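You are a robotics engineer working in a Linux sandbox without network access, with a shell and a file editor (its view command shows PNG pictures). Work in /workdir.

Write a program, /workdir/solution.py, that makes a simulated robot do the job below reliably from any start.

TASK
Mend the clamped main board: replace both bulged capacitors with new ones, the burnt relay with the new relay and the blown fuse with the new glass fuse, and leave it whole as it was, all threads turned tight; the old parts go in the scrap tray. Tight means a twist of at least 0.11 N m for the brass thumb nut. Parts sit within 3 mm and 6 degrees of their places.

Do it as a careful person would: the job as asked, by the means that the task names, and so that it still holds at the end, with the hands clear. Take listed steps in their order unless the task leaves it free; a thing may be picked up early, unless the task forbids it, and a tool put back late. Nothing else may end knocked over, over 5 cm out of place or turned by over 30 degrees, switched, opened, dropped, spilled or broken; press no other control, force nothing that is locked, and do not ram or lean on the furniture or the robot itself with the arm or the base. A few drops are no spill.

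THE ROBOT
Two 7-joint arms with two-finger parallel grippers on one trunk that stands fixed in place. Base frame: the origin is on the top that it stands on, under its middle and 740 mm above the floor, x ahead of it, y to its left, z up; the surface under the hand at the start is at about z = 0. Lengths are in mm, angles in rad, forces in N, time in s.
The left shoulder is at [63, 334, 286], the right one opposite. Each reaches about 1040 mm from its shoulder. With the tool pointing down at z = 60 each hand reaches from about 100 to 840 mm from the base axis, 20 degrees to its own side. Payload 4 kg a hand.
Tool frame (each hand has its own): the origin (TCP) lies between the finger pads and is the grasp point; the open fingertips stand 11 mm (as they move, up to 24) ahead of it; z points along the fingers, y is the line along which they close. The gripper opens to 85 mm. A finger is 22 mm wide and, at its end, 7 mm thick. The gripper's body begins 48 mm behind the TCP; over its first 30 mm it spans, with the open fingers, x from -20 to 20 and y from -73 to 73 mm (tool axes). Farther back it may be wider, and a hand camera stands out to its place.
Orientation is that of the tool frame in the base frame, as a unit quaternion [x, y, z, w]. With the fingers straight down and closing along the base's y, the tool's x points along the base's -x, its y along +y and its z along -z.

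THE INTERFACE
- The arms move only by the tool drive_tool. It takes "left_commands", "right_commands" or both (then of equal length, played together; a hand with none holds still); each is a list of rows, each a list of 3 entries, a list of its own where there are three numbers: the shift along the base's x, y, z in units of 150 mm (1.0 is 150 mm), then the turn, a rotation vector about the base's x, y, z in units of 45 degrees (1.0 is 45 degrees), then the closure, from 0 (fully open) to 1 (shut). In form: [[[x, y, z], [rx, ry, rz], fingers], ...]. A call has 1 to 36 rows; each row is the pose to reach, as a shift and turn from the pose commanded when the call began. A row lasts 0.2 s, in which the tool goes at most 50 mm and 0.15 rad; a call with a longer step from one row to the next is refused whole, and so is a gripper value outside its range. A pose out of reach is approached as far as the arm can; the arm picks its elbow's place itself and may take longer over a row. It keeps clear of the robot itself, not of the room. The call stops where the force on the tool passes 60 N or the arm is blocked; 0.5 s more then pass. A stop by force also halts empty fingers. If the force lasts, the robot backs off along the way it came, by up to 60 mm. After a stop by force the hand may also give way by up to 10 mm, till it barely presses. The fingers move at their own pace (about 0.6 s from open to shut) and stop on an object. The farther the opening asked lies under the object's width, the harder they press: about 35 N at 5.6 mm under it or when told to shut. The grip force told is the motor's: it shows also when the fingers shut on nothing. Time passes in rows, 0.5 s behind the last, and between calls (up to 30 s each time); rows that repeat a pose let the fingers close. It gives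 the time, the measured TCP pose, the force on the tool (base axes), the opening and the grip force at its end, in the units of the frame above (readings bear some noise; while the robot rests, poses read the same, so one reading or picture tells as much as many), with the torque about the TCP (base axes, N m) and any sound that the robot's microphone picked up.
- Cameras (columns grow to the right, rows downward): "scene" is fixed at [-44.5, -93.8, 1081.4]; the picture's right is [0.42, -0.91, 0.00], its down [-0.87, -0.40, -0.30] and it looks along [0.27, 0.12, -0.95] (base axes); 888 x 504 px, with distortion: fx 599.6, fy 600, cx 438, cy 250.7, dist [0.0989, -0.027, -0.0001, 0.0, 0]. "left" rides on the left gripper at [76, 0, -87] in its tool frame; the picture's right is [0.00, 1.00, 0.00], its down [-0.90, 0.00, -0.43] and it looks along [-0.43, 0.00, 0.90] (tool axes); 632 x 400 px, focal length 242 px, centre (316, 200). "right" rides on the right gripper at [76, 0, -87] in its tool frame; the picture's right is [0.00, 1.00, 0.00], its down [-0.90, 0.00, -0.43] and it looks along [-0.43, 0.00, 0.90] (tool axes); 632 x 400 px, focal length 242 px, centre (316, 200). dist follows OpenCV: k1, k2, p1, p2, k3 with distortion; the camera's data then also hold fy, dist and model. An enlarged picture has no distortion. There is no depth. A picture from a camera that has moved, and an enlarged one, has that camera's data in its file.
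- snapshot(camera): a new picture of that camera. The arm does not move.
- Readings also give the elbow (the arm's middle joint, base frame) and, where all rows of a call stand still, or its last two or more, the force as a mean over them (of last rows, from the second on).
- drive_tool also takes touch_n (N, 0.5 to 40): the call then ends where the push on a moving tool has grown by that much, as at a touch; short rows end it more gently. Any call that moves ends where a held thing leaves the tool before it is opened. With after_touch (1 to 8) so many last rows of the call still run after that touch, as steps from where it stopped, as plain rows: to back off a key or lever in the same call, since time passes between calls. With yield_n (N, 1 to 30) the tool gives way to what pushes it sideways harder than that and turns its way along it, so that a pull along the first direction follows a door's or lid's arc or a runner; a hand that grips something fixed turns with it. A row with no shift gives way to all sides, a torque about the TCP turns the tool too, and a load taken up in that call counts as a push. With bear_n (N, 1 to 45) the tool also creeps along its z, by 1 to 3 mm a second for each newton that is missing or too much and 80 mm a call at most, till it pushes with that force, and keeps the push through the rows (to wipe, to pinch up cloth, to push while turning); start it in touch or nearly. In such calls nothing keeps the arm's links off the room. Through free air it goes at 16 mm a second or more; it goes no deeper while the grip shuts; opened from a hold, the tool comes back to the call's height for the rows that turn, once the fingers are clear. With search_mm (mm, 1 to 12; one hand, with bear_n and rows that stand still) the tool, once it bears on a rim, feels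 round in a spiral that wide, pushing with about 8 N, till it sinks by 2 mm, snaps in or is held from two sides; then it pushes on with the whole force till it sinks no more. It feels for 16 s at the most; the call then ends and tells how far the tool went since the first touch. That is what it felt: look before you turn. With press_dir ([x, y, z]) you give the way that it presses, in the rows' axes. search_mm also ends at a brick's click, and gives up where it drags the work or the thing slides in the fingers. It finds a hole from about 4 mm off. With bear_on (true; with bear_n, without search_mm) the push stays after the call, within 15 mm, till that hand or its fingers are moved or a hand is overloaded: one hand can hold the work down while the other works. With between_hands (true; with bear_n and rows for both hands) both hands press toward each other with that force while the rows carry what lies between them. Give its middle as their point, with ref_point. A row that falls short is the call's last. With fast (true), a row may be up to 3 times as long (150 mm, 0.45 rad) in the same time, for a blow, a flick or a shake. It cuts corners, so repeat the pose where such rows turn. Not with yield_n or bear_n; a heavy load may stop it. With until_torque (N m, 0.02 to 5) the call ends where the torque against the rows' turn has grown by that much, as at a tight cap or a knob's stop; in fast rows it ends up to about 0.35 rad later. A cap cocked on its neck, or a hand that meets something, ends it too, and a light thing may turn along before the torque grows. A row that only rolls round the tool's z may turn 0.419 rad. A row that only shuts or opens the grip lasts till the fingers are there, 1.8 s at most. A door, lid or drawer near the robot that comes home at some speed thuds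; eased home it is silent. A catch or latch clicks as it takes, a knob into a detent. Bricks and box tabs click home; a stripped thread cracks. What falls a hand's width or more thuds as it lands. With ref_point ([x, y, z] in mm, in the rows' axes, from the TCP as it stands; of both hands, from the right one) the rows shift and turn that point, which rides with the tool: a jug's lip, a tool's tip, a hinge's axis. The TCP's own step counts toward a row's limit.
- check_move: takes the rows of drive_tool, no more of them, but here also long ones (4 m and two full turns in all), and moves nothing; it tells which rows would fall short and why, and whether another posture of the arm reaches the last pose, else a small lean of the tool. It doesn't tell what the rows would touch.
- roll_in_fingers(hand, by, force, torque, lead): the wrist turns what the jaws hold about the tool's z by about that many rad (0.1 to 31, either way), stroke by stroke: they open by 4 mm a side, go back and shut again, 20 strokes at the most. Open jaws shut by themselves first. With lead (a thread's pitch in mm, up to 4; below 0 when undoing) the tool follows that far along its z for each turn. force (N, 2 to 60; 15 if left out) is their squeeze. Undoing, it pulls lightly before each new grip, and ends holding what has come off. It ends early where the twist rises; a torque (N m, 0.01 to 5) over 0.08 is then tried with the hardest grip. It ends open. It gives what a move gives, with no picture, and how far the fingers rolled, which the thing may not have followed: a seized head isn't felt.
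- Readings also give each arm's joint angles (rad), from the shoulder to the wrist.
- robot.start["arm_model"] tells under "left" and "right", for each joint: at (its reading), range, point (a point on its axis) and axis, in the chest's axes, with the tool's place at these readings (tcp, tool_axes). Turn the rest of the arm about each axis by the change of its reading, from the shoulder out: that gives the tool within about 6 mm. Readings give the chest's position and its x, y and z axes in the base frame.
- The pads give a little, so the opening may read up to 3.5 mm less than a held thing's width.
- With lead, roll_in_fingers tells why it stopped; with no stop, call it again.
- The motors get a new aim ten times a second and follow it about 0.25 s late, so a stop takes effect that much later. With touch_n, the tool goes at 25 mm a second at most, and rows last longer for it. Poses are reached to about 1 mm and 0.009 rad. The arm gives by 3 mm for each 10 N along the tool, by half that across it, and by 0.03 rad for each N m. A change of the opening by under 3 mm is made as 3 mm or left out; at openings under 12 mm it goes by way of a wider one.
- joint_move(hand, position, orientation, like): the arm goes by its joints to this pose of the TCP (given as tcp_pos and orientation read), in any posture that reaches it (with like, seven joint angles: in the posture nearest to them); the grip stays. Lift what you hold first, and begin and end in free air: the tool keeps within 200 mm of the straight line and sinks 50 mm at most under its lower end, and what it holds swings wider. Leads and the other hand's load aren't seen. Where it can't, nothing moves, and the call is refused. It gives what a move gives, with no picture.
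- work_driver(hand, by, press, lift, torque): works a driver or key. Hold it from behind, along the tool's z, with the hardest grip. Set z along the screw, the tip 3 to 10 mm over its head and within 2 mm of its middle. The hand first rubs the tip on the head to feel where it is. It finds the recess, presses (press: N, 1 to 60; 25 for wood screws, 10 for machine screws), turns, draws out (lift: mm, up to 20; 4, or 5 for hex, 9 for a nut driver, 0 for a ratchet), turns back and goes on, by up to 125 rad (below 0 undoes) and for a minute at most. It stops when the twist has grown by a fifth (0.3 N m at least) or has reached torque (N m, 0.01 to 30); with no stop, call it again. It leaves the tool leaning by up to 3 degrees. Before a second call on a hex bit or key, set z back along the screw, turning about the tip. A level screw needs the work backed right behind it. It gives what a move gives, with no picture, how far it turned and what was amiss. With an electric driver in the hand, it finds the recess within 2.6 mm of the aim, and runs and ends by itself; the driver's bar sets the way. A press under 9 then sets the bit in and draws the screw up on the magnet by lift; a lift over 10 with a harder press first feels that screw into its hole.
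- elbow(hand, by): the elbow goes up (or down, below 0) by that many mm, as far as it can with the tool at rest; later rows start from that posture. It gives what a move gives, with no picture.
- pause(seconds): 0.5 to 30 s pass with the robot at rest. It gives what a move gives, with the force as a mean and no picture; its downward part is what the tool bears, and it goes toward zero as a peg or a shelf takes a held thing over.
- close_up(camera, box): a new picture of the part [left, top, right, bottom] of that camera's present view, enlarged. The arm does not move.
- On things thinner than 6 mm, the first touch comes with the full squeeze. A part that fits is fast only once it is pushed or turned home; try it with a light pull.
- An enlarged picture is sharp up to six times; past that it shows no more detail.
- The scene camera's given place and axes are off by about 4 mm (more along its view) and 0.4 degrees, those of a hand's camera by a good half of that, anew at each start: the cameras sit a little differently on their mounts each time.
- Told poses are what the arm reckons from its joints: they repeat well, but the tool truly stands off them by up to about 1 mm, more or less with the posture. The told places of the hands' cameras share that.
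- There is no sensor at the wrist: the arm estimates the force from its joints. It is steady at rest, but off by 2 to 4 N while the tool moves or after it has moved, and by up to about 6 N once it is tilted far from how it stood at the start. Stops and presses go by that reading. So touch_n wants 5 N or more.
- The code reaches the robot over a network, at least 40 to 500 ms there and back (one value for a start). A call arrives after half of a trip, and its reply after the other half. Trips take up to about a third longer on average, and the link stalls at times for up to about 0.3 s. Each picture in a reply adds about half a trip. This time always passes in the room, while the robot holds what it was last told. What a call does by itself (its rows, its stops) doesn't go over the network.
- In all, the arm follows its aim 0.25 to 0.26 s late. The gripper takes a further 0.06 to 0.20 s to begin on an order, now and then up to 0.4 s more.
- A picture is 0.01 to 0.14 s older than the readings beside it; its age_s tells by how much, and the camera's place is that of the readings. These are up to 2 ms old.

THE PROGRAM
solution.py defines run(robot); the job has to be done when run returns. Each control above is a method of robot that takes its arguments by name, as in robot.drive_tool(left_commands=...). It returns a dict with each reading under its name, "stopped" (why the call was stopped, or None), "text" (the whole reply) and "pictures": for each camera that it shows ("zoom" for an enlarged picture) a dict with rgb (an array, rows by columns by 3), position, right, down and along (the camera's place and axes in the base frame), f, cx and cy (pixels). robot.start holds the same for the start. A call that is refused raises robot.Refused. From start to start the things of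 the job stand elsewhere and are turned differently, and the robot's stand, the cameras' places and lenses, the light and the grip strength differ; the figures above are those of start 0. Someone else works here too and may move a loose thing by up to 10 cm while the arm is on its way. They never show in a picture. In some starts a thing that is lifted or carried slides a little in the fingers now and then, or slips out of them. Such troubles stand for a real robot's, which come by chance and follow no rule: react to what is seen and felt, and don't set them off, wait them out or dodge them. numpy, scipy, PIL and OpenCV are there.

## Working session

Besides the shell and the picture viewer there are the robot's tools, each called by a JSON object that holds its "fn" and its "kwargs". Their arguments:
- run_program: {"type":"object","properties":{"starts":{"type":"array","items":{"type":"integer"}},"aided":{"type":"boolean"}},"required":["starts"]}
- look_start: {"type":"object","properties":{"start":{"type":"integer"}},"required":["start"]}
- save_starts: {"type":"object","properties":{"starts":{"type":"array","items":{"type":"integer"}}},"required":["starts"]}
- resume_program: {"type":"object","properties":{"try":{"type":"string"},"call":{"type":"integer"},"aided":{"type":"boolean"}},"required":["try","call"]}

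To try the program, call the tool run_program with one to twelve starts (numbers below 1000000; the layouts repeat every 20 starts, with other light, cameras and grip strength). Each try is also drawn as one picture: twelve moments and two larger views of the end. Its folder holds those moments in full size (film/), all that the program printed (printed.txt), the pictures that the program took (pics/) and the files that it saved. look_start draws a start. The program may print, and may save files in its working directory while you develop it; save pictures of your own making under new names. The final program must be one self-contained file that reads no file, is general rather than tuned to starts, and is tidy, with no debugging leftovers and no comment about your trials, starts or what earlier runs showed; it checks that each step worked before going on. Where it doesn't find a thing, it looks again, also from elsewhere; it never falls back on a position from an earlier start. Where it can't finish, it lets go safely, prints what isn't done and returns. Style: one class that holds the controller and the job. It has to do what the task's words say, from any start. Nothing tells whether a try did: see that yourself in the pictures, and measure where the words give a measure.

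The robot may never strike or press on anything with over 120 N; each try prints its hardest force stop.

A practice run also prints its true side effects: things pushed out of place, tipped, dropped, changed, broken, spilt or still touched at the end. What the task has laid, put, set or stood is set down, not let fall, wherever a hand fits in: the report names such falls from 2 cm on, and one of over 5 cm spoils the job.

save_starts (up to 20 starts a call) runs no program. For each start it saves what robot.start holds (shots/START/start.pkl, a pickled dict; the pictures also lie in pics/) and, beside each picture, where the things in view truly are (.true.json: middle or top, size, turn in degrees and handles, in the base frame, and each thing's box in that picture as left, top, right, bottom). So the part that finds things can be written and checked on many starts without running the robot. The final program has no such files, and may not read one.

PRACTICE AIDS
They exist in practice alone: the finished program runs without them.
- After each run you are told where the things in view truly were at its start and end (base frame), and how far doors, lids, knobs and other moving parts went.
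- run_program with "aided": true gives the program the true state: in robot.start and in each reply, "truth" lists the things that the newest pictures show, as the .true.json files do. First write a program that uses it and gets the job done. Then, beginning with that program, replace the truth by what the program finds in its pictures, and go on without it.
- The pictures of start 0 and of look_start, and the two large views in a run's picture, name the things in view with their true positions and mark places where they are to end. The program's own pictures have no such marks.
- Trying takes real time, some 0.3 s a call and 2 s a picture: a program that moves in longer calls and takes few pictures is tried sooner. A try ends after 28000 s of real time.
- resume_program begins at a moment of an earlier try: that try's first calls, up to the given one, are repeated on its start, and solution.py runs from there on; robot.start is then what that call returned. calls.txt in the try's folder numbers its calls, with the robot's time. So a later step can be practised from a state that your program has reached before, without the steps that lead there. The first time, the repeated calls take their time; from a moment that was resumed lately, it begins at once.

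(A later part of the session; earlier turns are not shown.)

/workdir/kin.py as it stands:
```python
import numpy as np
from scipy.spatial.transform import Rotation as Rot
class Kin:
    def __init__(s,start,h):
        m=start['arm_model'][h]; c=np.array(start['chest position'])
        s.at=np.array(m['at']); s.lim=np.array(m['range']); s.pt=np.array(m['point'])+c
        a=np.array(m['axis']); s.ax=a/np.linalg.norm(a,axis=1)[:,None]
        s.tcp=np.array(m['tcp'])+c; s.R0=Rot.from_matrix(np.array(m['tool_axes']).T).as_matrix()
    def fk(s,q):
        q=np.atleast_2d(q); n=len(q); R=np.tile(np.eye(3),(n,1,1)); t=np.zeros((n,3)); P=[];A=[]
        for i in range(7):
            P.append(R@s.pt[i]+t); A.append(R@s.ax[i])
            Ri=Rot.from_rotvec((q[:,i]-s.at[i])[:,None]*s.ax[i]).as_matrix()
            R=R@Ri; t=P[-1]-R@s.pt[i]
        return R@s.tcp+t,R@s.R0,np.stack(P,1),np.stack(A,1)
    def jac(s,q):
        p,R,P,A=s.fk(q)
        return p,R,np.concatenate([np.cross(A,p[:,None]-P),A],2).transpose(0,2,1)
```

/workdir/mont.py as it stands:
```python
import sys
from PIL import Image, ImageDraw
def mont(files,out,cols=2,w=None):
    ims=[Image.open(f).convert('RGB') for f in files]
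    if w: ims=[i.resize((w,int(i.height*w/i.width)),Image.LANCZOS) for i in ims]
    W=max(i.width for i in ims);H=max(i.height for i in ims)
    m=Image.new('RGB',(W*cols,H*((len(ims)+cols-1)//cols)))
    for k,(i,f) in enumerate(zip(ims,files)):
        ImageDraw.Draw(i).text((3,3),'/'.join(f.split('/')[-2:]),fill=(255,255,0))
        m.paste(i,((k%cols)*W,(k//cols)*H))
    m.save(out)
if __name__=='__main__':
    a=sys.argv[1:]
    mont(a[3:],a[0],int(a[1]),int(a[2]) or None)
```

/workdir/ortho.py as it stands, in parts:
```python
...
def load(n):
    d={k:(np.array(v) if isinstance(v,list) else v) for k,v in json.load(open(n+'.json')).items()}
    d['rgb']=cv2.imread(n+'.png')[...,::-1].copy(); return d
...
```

View /workdir/v/a.png

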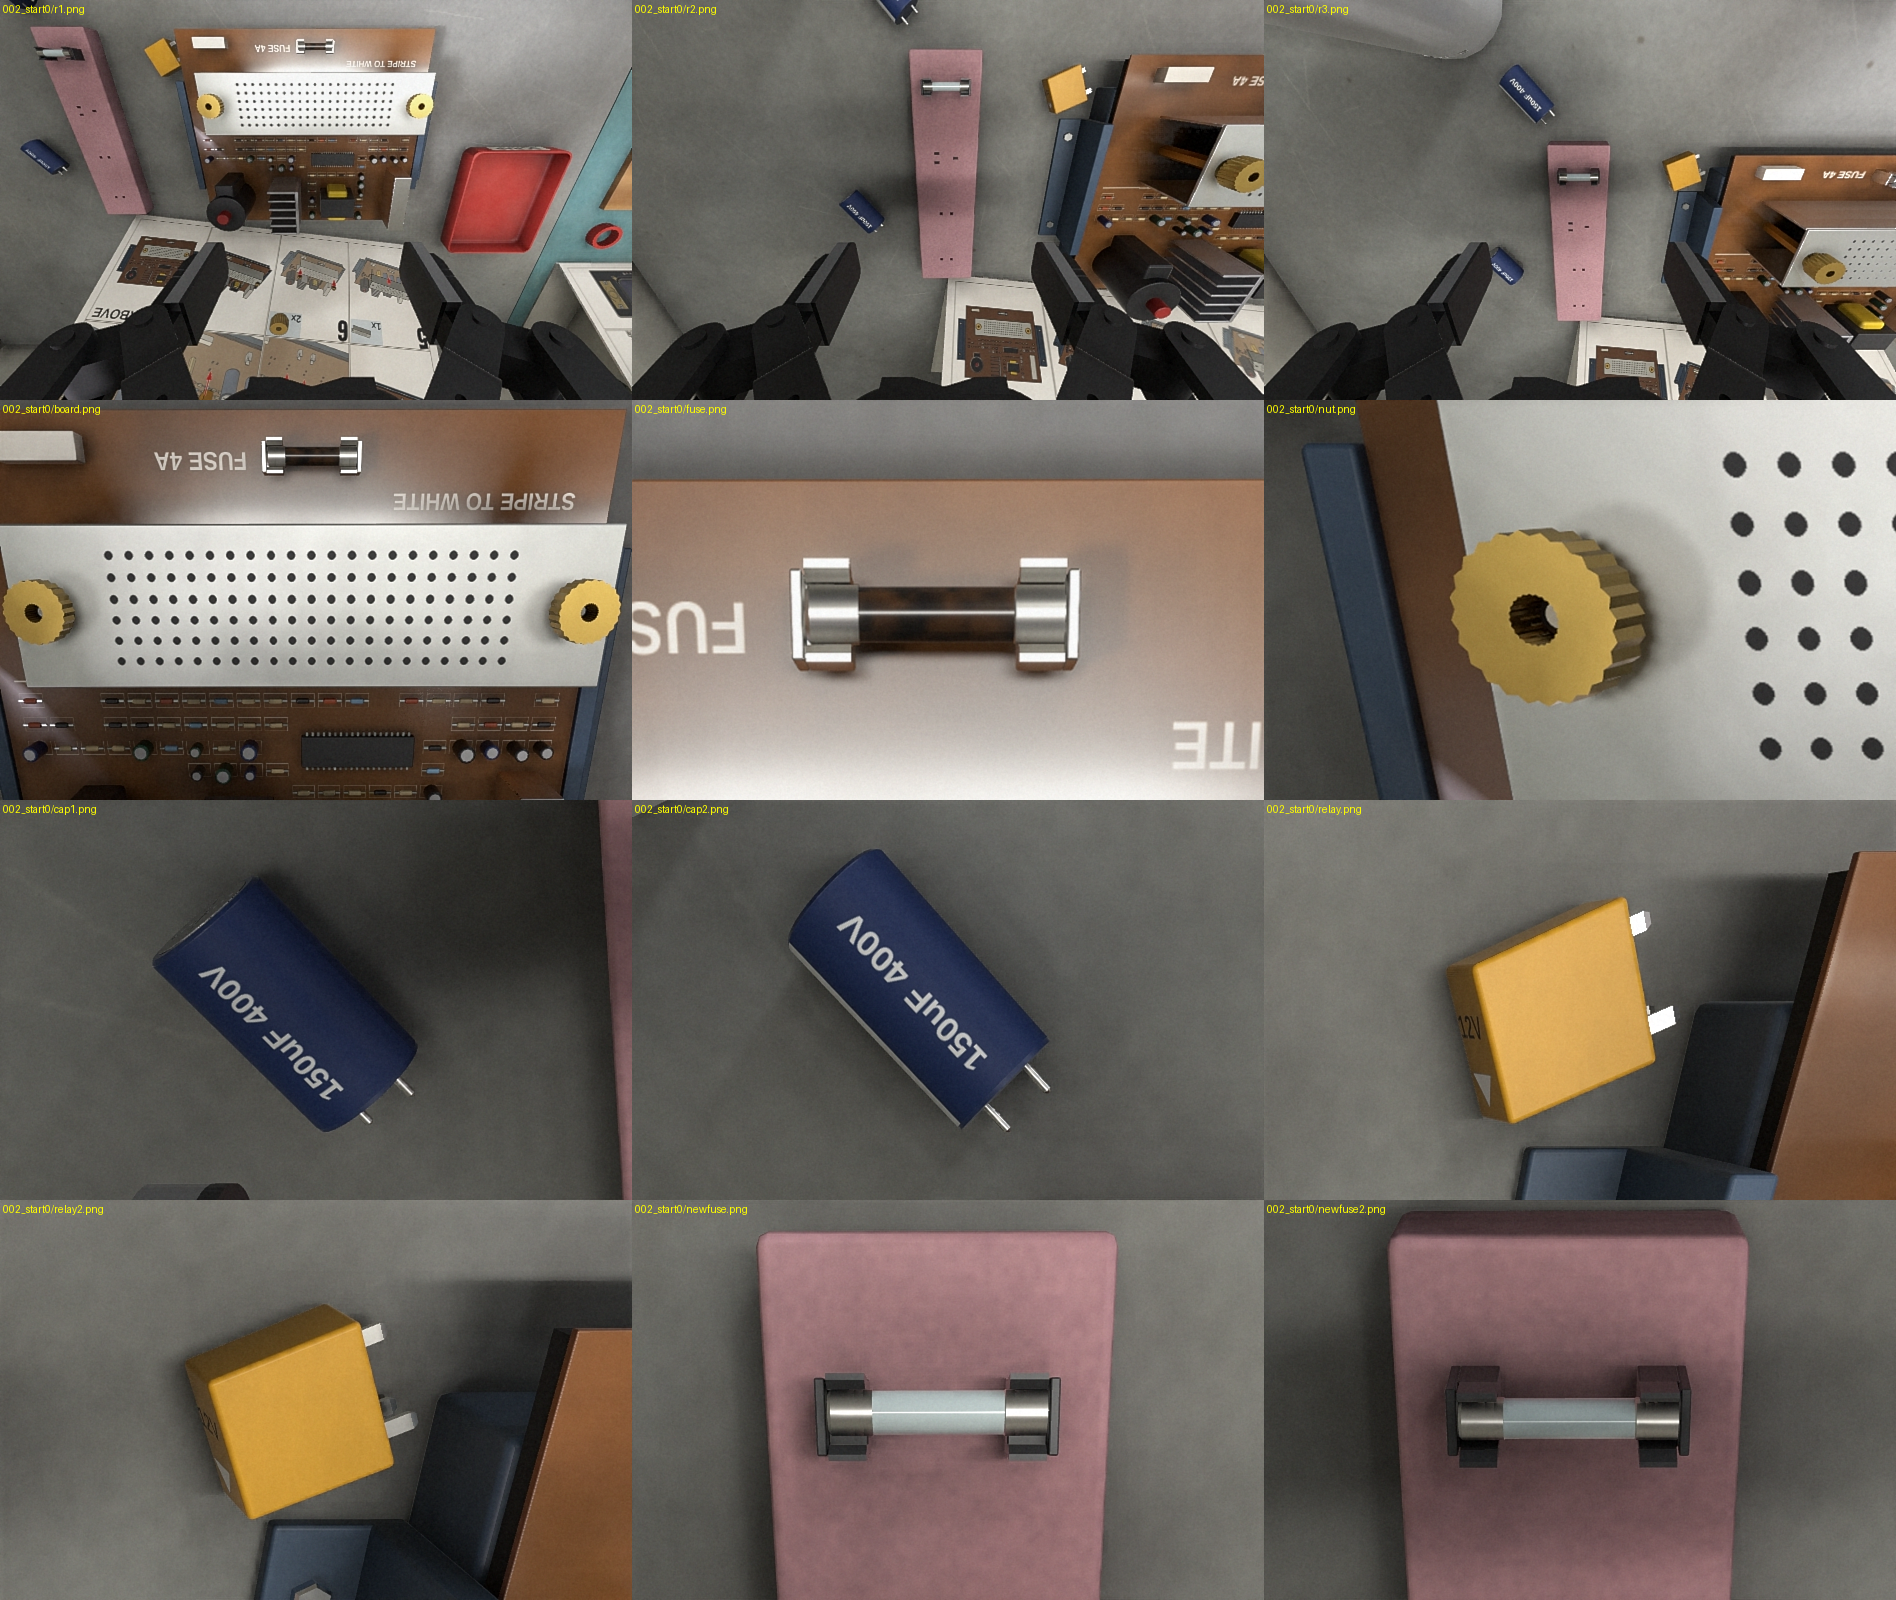

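View /workdir/v/b.png

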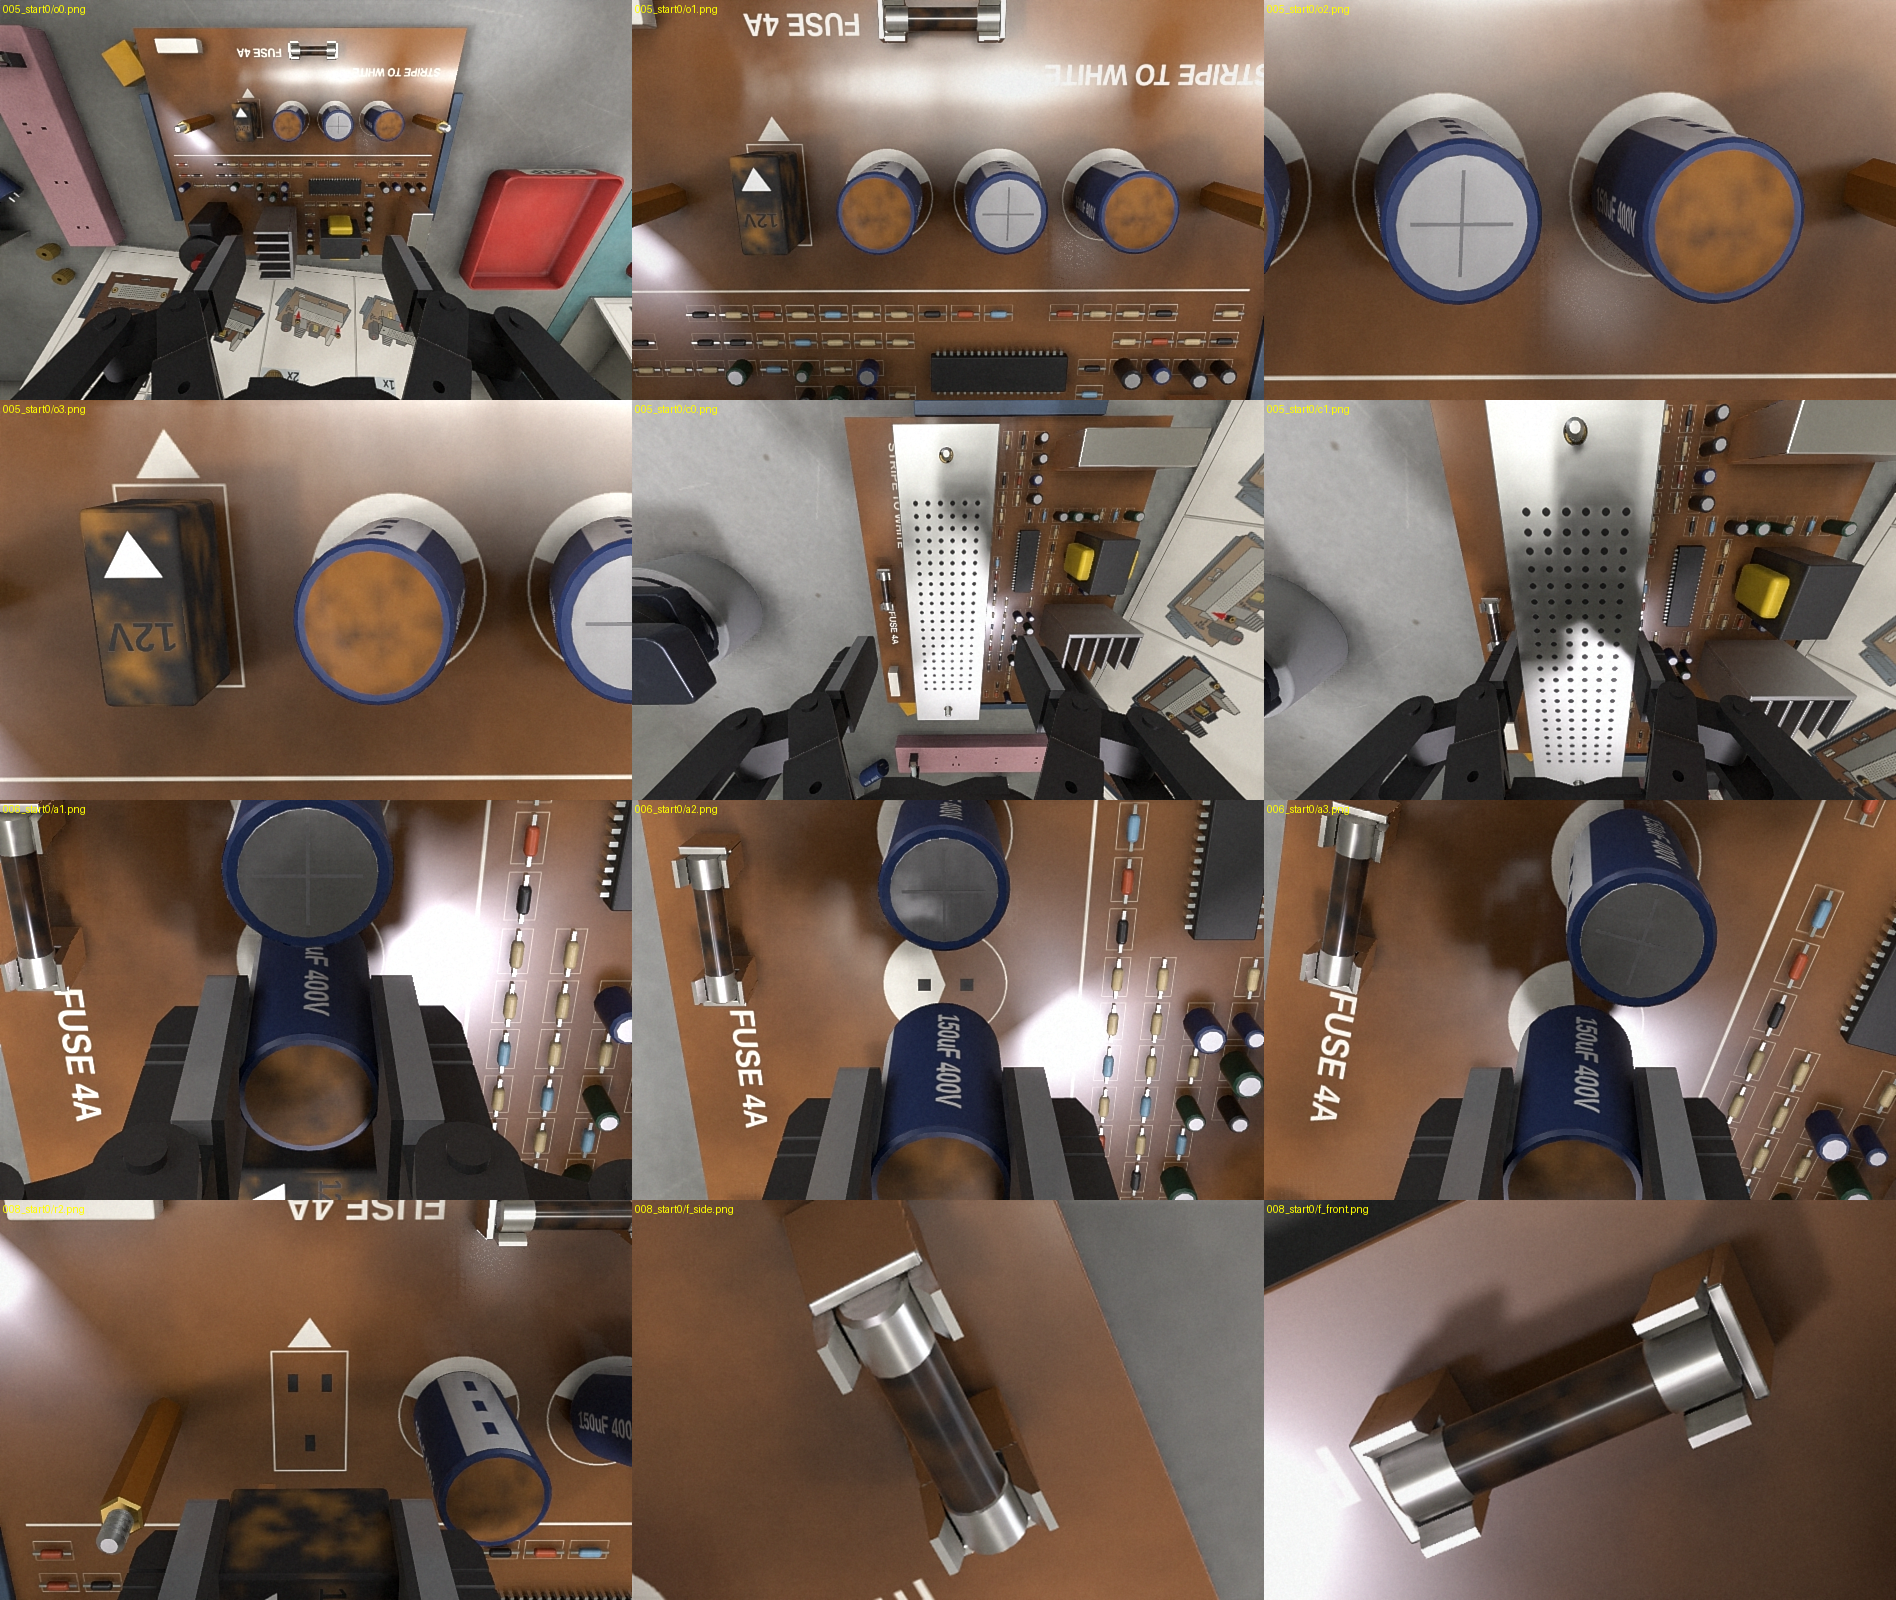

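```bash
cd /workdir && python3 -c "
import pickle,numpy as np
d=pickle.load(open('shots/0/start.pkl','rb'))
print([k for k in d])
for h in ('left','right'):
    m=d['arm_model'][h]
    for k in m: print(h,k,np.round(m[k],3).tolist() if not isinstance(m[k],str) else m[k])
print({k:v for k,v in d['pictures']['right'].items() if k!='rgb'})
"; cat e8.py; head -c 1500 runs/010_start0/calls.txt; ls runs/005_start0/pics | head; ls runs/005_start0/pics | wc -l
```

```text
['stopped', 'text', 't', 'left_tcp_pos', 'left_orientation', 'left_wrist_force', 'left_wrist_torque', 'left_opening', 'left_gripper_force', 'left_joint angles', 'left_elbow', 'right_tcp_pos', 'right_orientation', 'right_wrist_force', 'right_wrist_torque', 'right_opening', 'right_gripper_force', 'right_joint angles', 'right_elbow', 'chest position', 'chest axes', 'pictures', 'arm_model']
left at [0.606, 0.403, 1.16, 1.391, -0.367, 1.58, -2.625]
left range [[-3.054, 3.054], [-2.199, 2.199], [-3.054, 3.054], [0.035, 2.531], [-3.054, 3.054], [-2.042, 2.042], [-3.054, 3.054]]
left point [[60.0, 330.0, -128.3], [63.1, 334.4, 0.0], [134.5, 292.6, 193.6], [205.2, 240.5, 384.8], [389.3, 338.5, 384.7], [481.4, 390.8, 385.8], [481.6, 390.8, 218.3]]
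left axis [[0.0, 0.0, -1.0], [0.57, 0.822, 0.0], [0.322, -0.224, 0.92], [-0.465, 0.809, 0.36], [0.869, 0.495, 0.01], [-0.495, 0.869, 0.0], [0.001, 0.001, -1.0]]
import time
def run(robot):
    b=B(robot); h='right'; k=Kin(robot.start,h)
    def jm(q,h='right'):
        p,R,_,_=Kin(robot.start,h).fk(q); t=b.last['t']; t0=time.time()
        try:
            b.last=robot.joint_move(hand=h,position=p[0].tolist(),orientation=Rot.from_matrix(R[0]).as_quat().tolist(),like=list(map(float,q)))
        except robot.Refused as e: print('refused',q,p,e); return
        b.sync(h); print('jm',np.round(q,2),b.last[h+'_joint angles'],p.round(1),b.last[h+'_tcp_pos'],'dt',round(b.last['t']-t,1),'real',round(time.time()-t0,1),b.last['text'].split('chest axes')[1].split('\n')[1:])
    def ik(p,R,q):
        q=np.array(q,float)
        for i in range(60):
            pp,RR,J=k.jac(q); J=J[0]; J[:3]/=300
            e=np.r_[(p-pp[0])/300,Rot.from_matrix(R@RR[0].T).as_rotvec()]
            q=q+np.linalg.pinv(J)@e*0.4
        return q
    q=np.array([0.642,0.414,-0.436,2.175,0.298,0.609,1.848])
    q=ik(np.array([240,-59,170.]),DOWN,q); jm(q)
    q2=q.copy(); q2[6]=-2.9; jm(q2)
    q2[6]=2.9; jm(q2)
    q2[6]=0; jm(q2)
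    for st in (0.1,0.2,0.41):
        for a in (2,-2):
            t0=time.time(); b.spin(h,a,step=st); print(st,b.last[h+'_joint angles'],round(time.time()-t0,1))
        jm(q2)
    jm(ik(np.array([480,-59,60.]),DOWN,q))
    jm(ik(np.array([350,-420,200.]),DOWN,[-1.2,1.0,1.0,2.0,-1.0,1.0,0]))
    jm(q)
    b.move(h,[240,-59,140],g=1-28/85)
    b.move(h,[240,-59,108.5],step=20)
    q=np.array(b.last[h+'_joint angles']); q[6]=-2.9; jm(q)
    b.grip(h,0)
    q=np.array(b.last[h+'_joint angles']); q[6]=2.9; jm(q); b.rep(h)
    b.grip(h,28)
    q=np.array(b.last[h+'_joint angles']); q[6]=-2.9; jm(q)
1 2.8 s joint_move
2 17.4 s joint_move
3 34.8 s joint_move
4 43.9 s joint_move
5 48.5 s drive_tool
6 53.1 s drive_tool
7 53.9 s joint_move
8 56.5 s drive_tool
9 59.1 s drive_tool
10 60.0 s joint_move
11 62.1 s drive_tool
12 64.1 s drive_tool
13 66.0 s joint_move
14 73.3 s joint_move
15 86.4 s joint_move
16 98.5 s joint_move
17 99.8 s drive_tool
18 100.8 s drive_tool
19 115.2 s joint_move
20 116.5 s drive_tool
21 133.7 s joint_move
22 135.3 s drive_tool
23 152.6 s joint_move
000_left.json
000_left.png
000_right.json
000_right.png
000_scene.json
000_scene.png
066_zoom.json
066_zoom.png
135_zoom.json
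135_zoom.png
26Traceback (most recent call last):
  File "<string>", line 7, in <module>
    for k in m: print(h,k,np.round(m[k],3).tolist() if not isinstance(m[k],str) else m[k])
                          ~~~~~~~~^^^^^^^^
    return _wrapfunc(a, 'round', decimals=decimals, out=out)
    return _wrapit(obj, method, *args, **kwds)
    result = getattr(arr, method)(*args, **kwds)
numpy._core._exceptions._UFuncOutputCastingError: Cannot cast ufunc 'multiply' output from dtype('float64') to dtype('bool') with casting rule 'same_kind'
```

```bash
cd /workdir && cat e4.py | head -60; ls runs/010_start0/film; cat t3.py | head -50
```

```text
import time
def run(robot):
    b=B(robot)
    h='right'
    Y=RZ(-90)@DOWN
    t0=time.time()
    b.move(h,[240,12,110],Y,g=1-34/85)
    b.move(h,[240,12,78],step=15,hold=2); b.rep(h)
    b.zoom(h,[216,170,416,300],'a0')
    b.grip(h,0,3)
    b.zoom(h,[216,170,416,300],'a1')
    for k in range(6):
        b.move(h,b.p[h]+[0,0,2.5],hold=2); b.rep(h,'pull')
    b.move(h,[240,12,110])
    b.zoom(h,[216,140,416,270],'a2')
    print('real',time.time()-t0)
    for dx,dy,dyaw in [(0,0,0),(0,0.7,0),(0,1.4,0),(0,2.1,0),(1.2,0,0),(0,0,8),(0,0,16)]:
        print('== try',dx,dy,dyaw)
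        b.move(h,[240+dx,12+dy,88],RZ(dyaw)@Y,hold=1); b.rep(h)
        for z in (83,80,77,73):
            b.move(h,[240+dx,12+dy,z],hold=2,step=2); b.rep(h,'push')
            if b.last[h+'_tcp_pos'][2]>82 and z<=80: break
        b.move(h,[240+dx,12+dy,92],step=3); b.rep(h,'out')
    b.zoom(h,[216,140,416,270],'a3')
    print('real',time.time()-t0)
00_0s.png
01_17s.png
02_35s.png
03_53s.png
04_59s.png
05_66s.png
06_73s.png
07_86s.png
08_99s.png
09_134s.png
10_153s.png
11_153s.png
from ortho import *
from scipy.optimize import least_squares
obs={0:(280,480),3:(880,115),5:(870,10),12:(840,10),4:(0,446),13:(880,155),1:(700,500)}
pics={s:pickle.load(open(f'shots/{s}/start.pkl','rb'))['pictures']['scene'] for s in obs}
r=least_squares(lambda v:np.concatenate([proj(pics[s],np.array([v[0]*v[1+i],0,104+v[1+i]]))-uv for i,(s,uv) in enumerate(obs.items())]),[-.2]+[300]*7); print(r.x.round(2),np.abs(r.fun).max())
o0=load('runs/005_start0/o0'); r1=load('runs/002_start0/r1'); r2=load('runs/002_start0/r2'); c2=load('runs/005_start0/c2')
c=np.array([240,30,0])
print('flyback knob',tri((o0,(197,263)),(r1,(226,218)),(r2,(529,310)))-c)
print('heatsink corner',tri((o0,(258,279)),(r1,(268,232)),(r2,(569,321)))-c)
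print('tuner top corner',tri((r1,(396,179)),(c2,(436,35)))-c)
print('trafo',tri((r1,(325,199)),(c2,(456,178)))-c)
cv2.imwrite('v/a.png',np.hstack([gridview(r1,c,-100,220,-180,180,36,.42,20),gridview(r2,c,-100,220,-330,-100,20,.42,20)])[...,::-1])
```

```bash
cd /workdir && python3 -c "
import pickle,numpy as np
from kin import Kin
d=pickle.load(open('shots/0/start.pkl','rb'))
print(d['arm_model']['right'].keys(), d['arm_model']['right']['tool_axes'], d['arm_model']['right']['tcp'])
for h in ('left','right'):
    k=Kin(d,h); p,R,P,A=k.fk(np.zeros(7)); print(P[0].round(1),A[0].round(2),p.round(1),R[0].round(2))
print({k:v for k,v in d['pictures']['right'].items() if k!='rgb'})
"; python3 mont.py v/a.png 2 0 runs/010_start0/film/02_35s.png runs/010_start0/film/07_86s.png runs/009_start0/film/0[48]*.png
```

```text
dict_keys(['at', 'range', 'point', 'axis', 'slides', 'tcp', 'tool_axes']) [[-1.0, 0.0, -0.0002], [0.0, 1.0, 0.0001], [0.0002, 0.0001, -1.0]] [452.2, -83.7, 35.9]
[[  59.9  329.9  157.5]
 [  59.9  335.3  285.8]
 [  59.9  341.6  496.2]
 [  59.9  335.3  706.6]
 [  59.8  328.9  915. ]
 [  59.8  328.7 1020.9]
 [  59.8  328.6 1188.4]] [[ 0.  0. -1.]
 [-0.  1.  0.]
 [-0.  0.  1.]
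 [ 0.  1. -0.]
 [ 0. -0.  1.]
 [-0.  1. -0.]
 [-0.  0.  1.]] [[  59.8  328.6 1330.4]] [[-1.  0. -0.]
 [-0. -1.  0.]
 [-0.  0.  1.]]
[[  59.9 -330.1  157.5]
 [  59.9 -335.4  285.8]
 [  59.8 -341.9  496.2]
 [  59.8 -335.5  706.6]
 [  59.8 -329.1  915. ]
 [  59.8 -328.9 1021. ]
 [  59.9 -328.8 1188.4]] [[ 0.  0.  1.]
 [ 0.  1.  0.]
 [ 0.  0. -1.]
 [ 0.  1. -0.]
 [ 0. -0. -1.]
 [ 0.  1. -0.]
 [ 0. -0. -1.]] [[  59.8 -328.7 1330.5]] [[-1. -0. -0.]
 [ 0. -1.  0.]
 [-0.  0.  1.]]
{'position': array([377. , -84.1, 408.7]), 'right': array([ 3.0e-04,  1.0e+00, -1.1e-03]), 'down': array([9.027e-01, 1.000e-04, 4.303e-01]), 'along': array([ 0.4303, -0.0011, -0.9027]), 'f': 242.4, 'cx': 316.0, 'cy': 200.0, 'age_s': 0.143}
```

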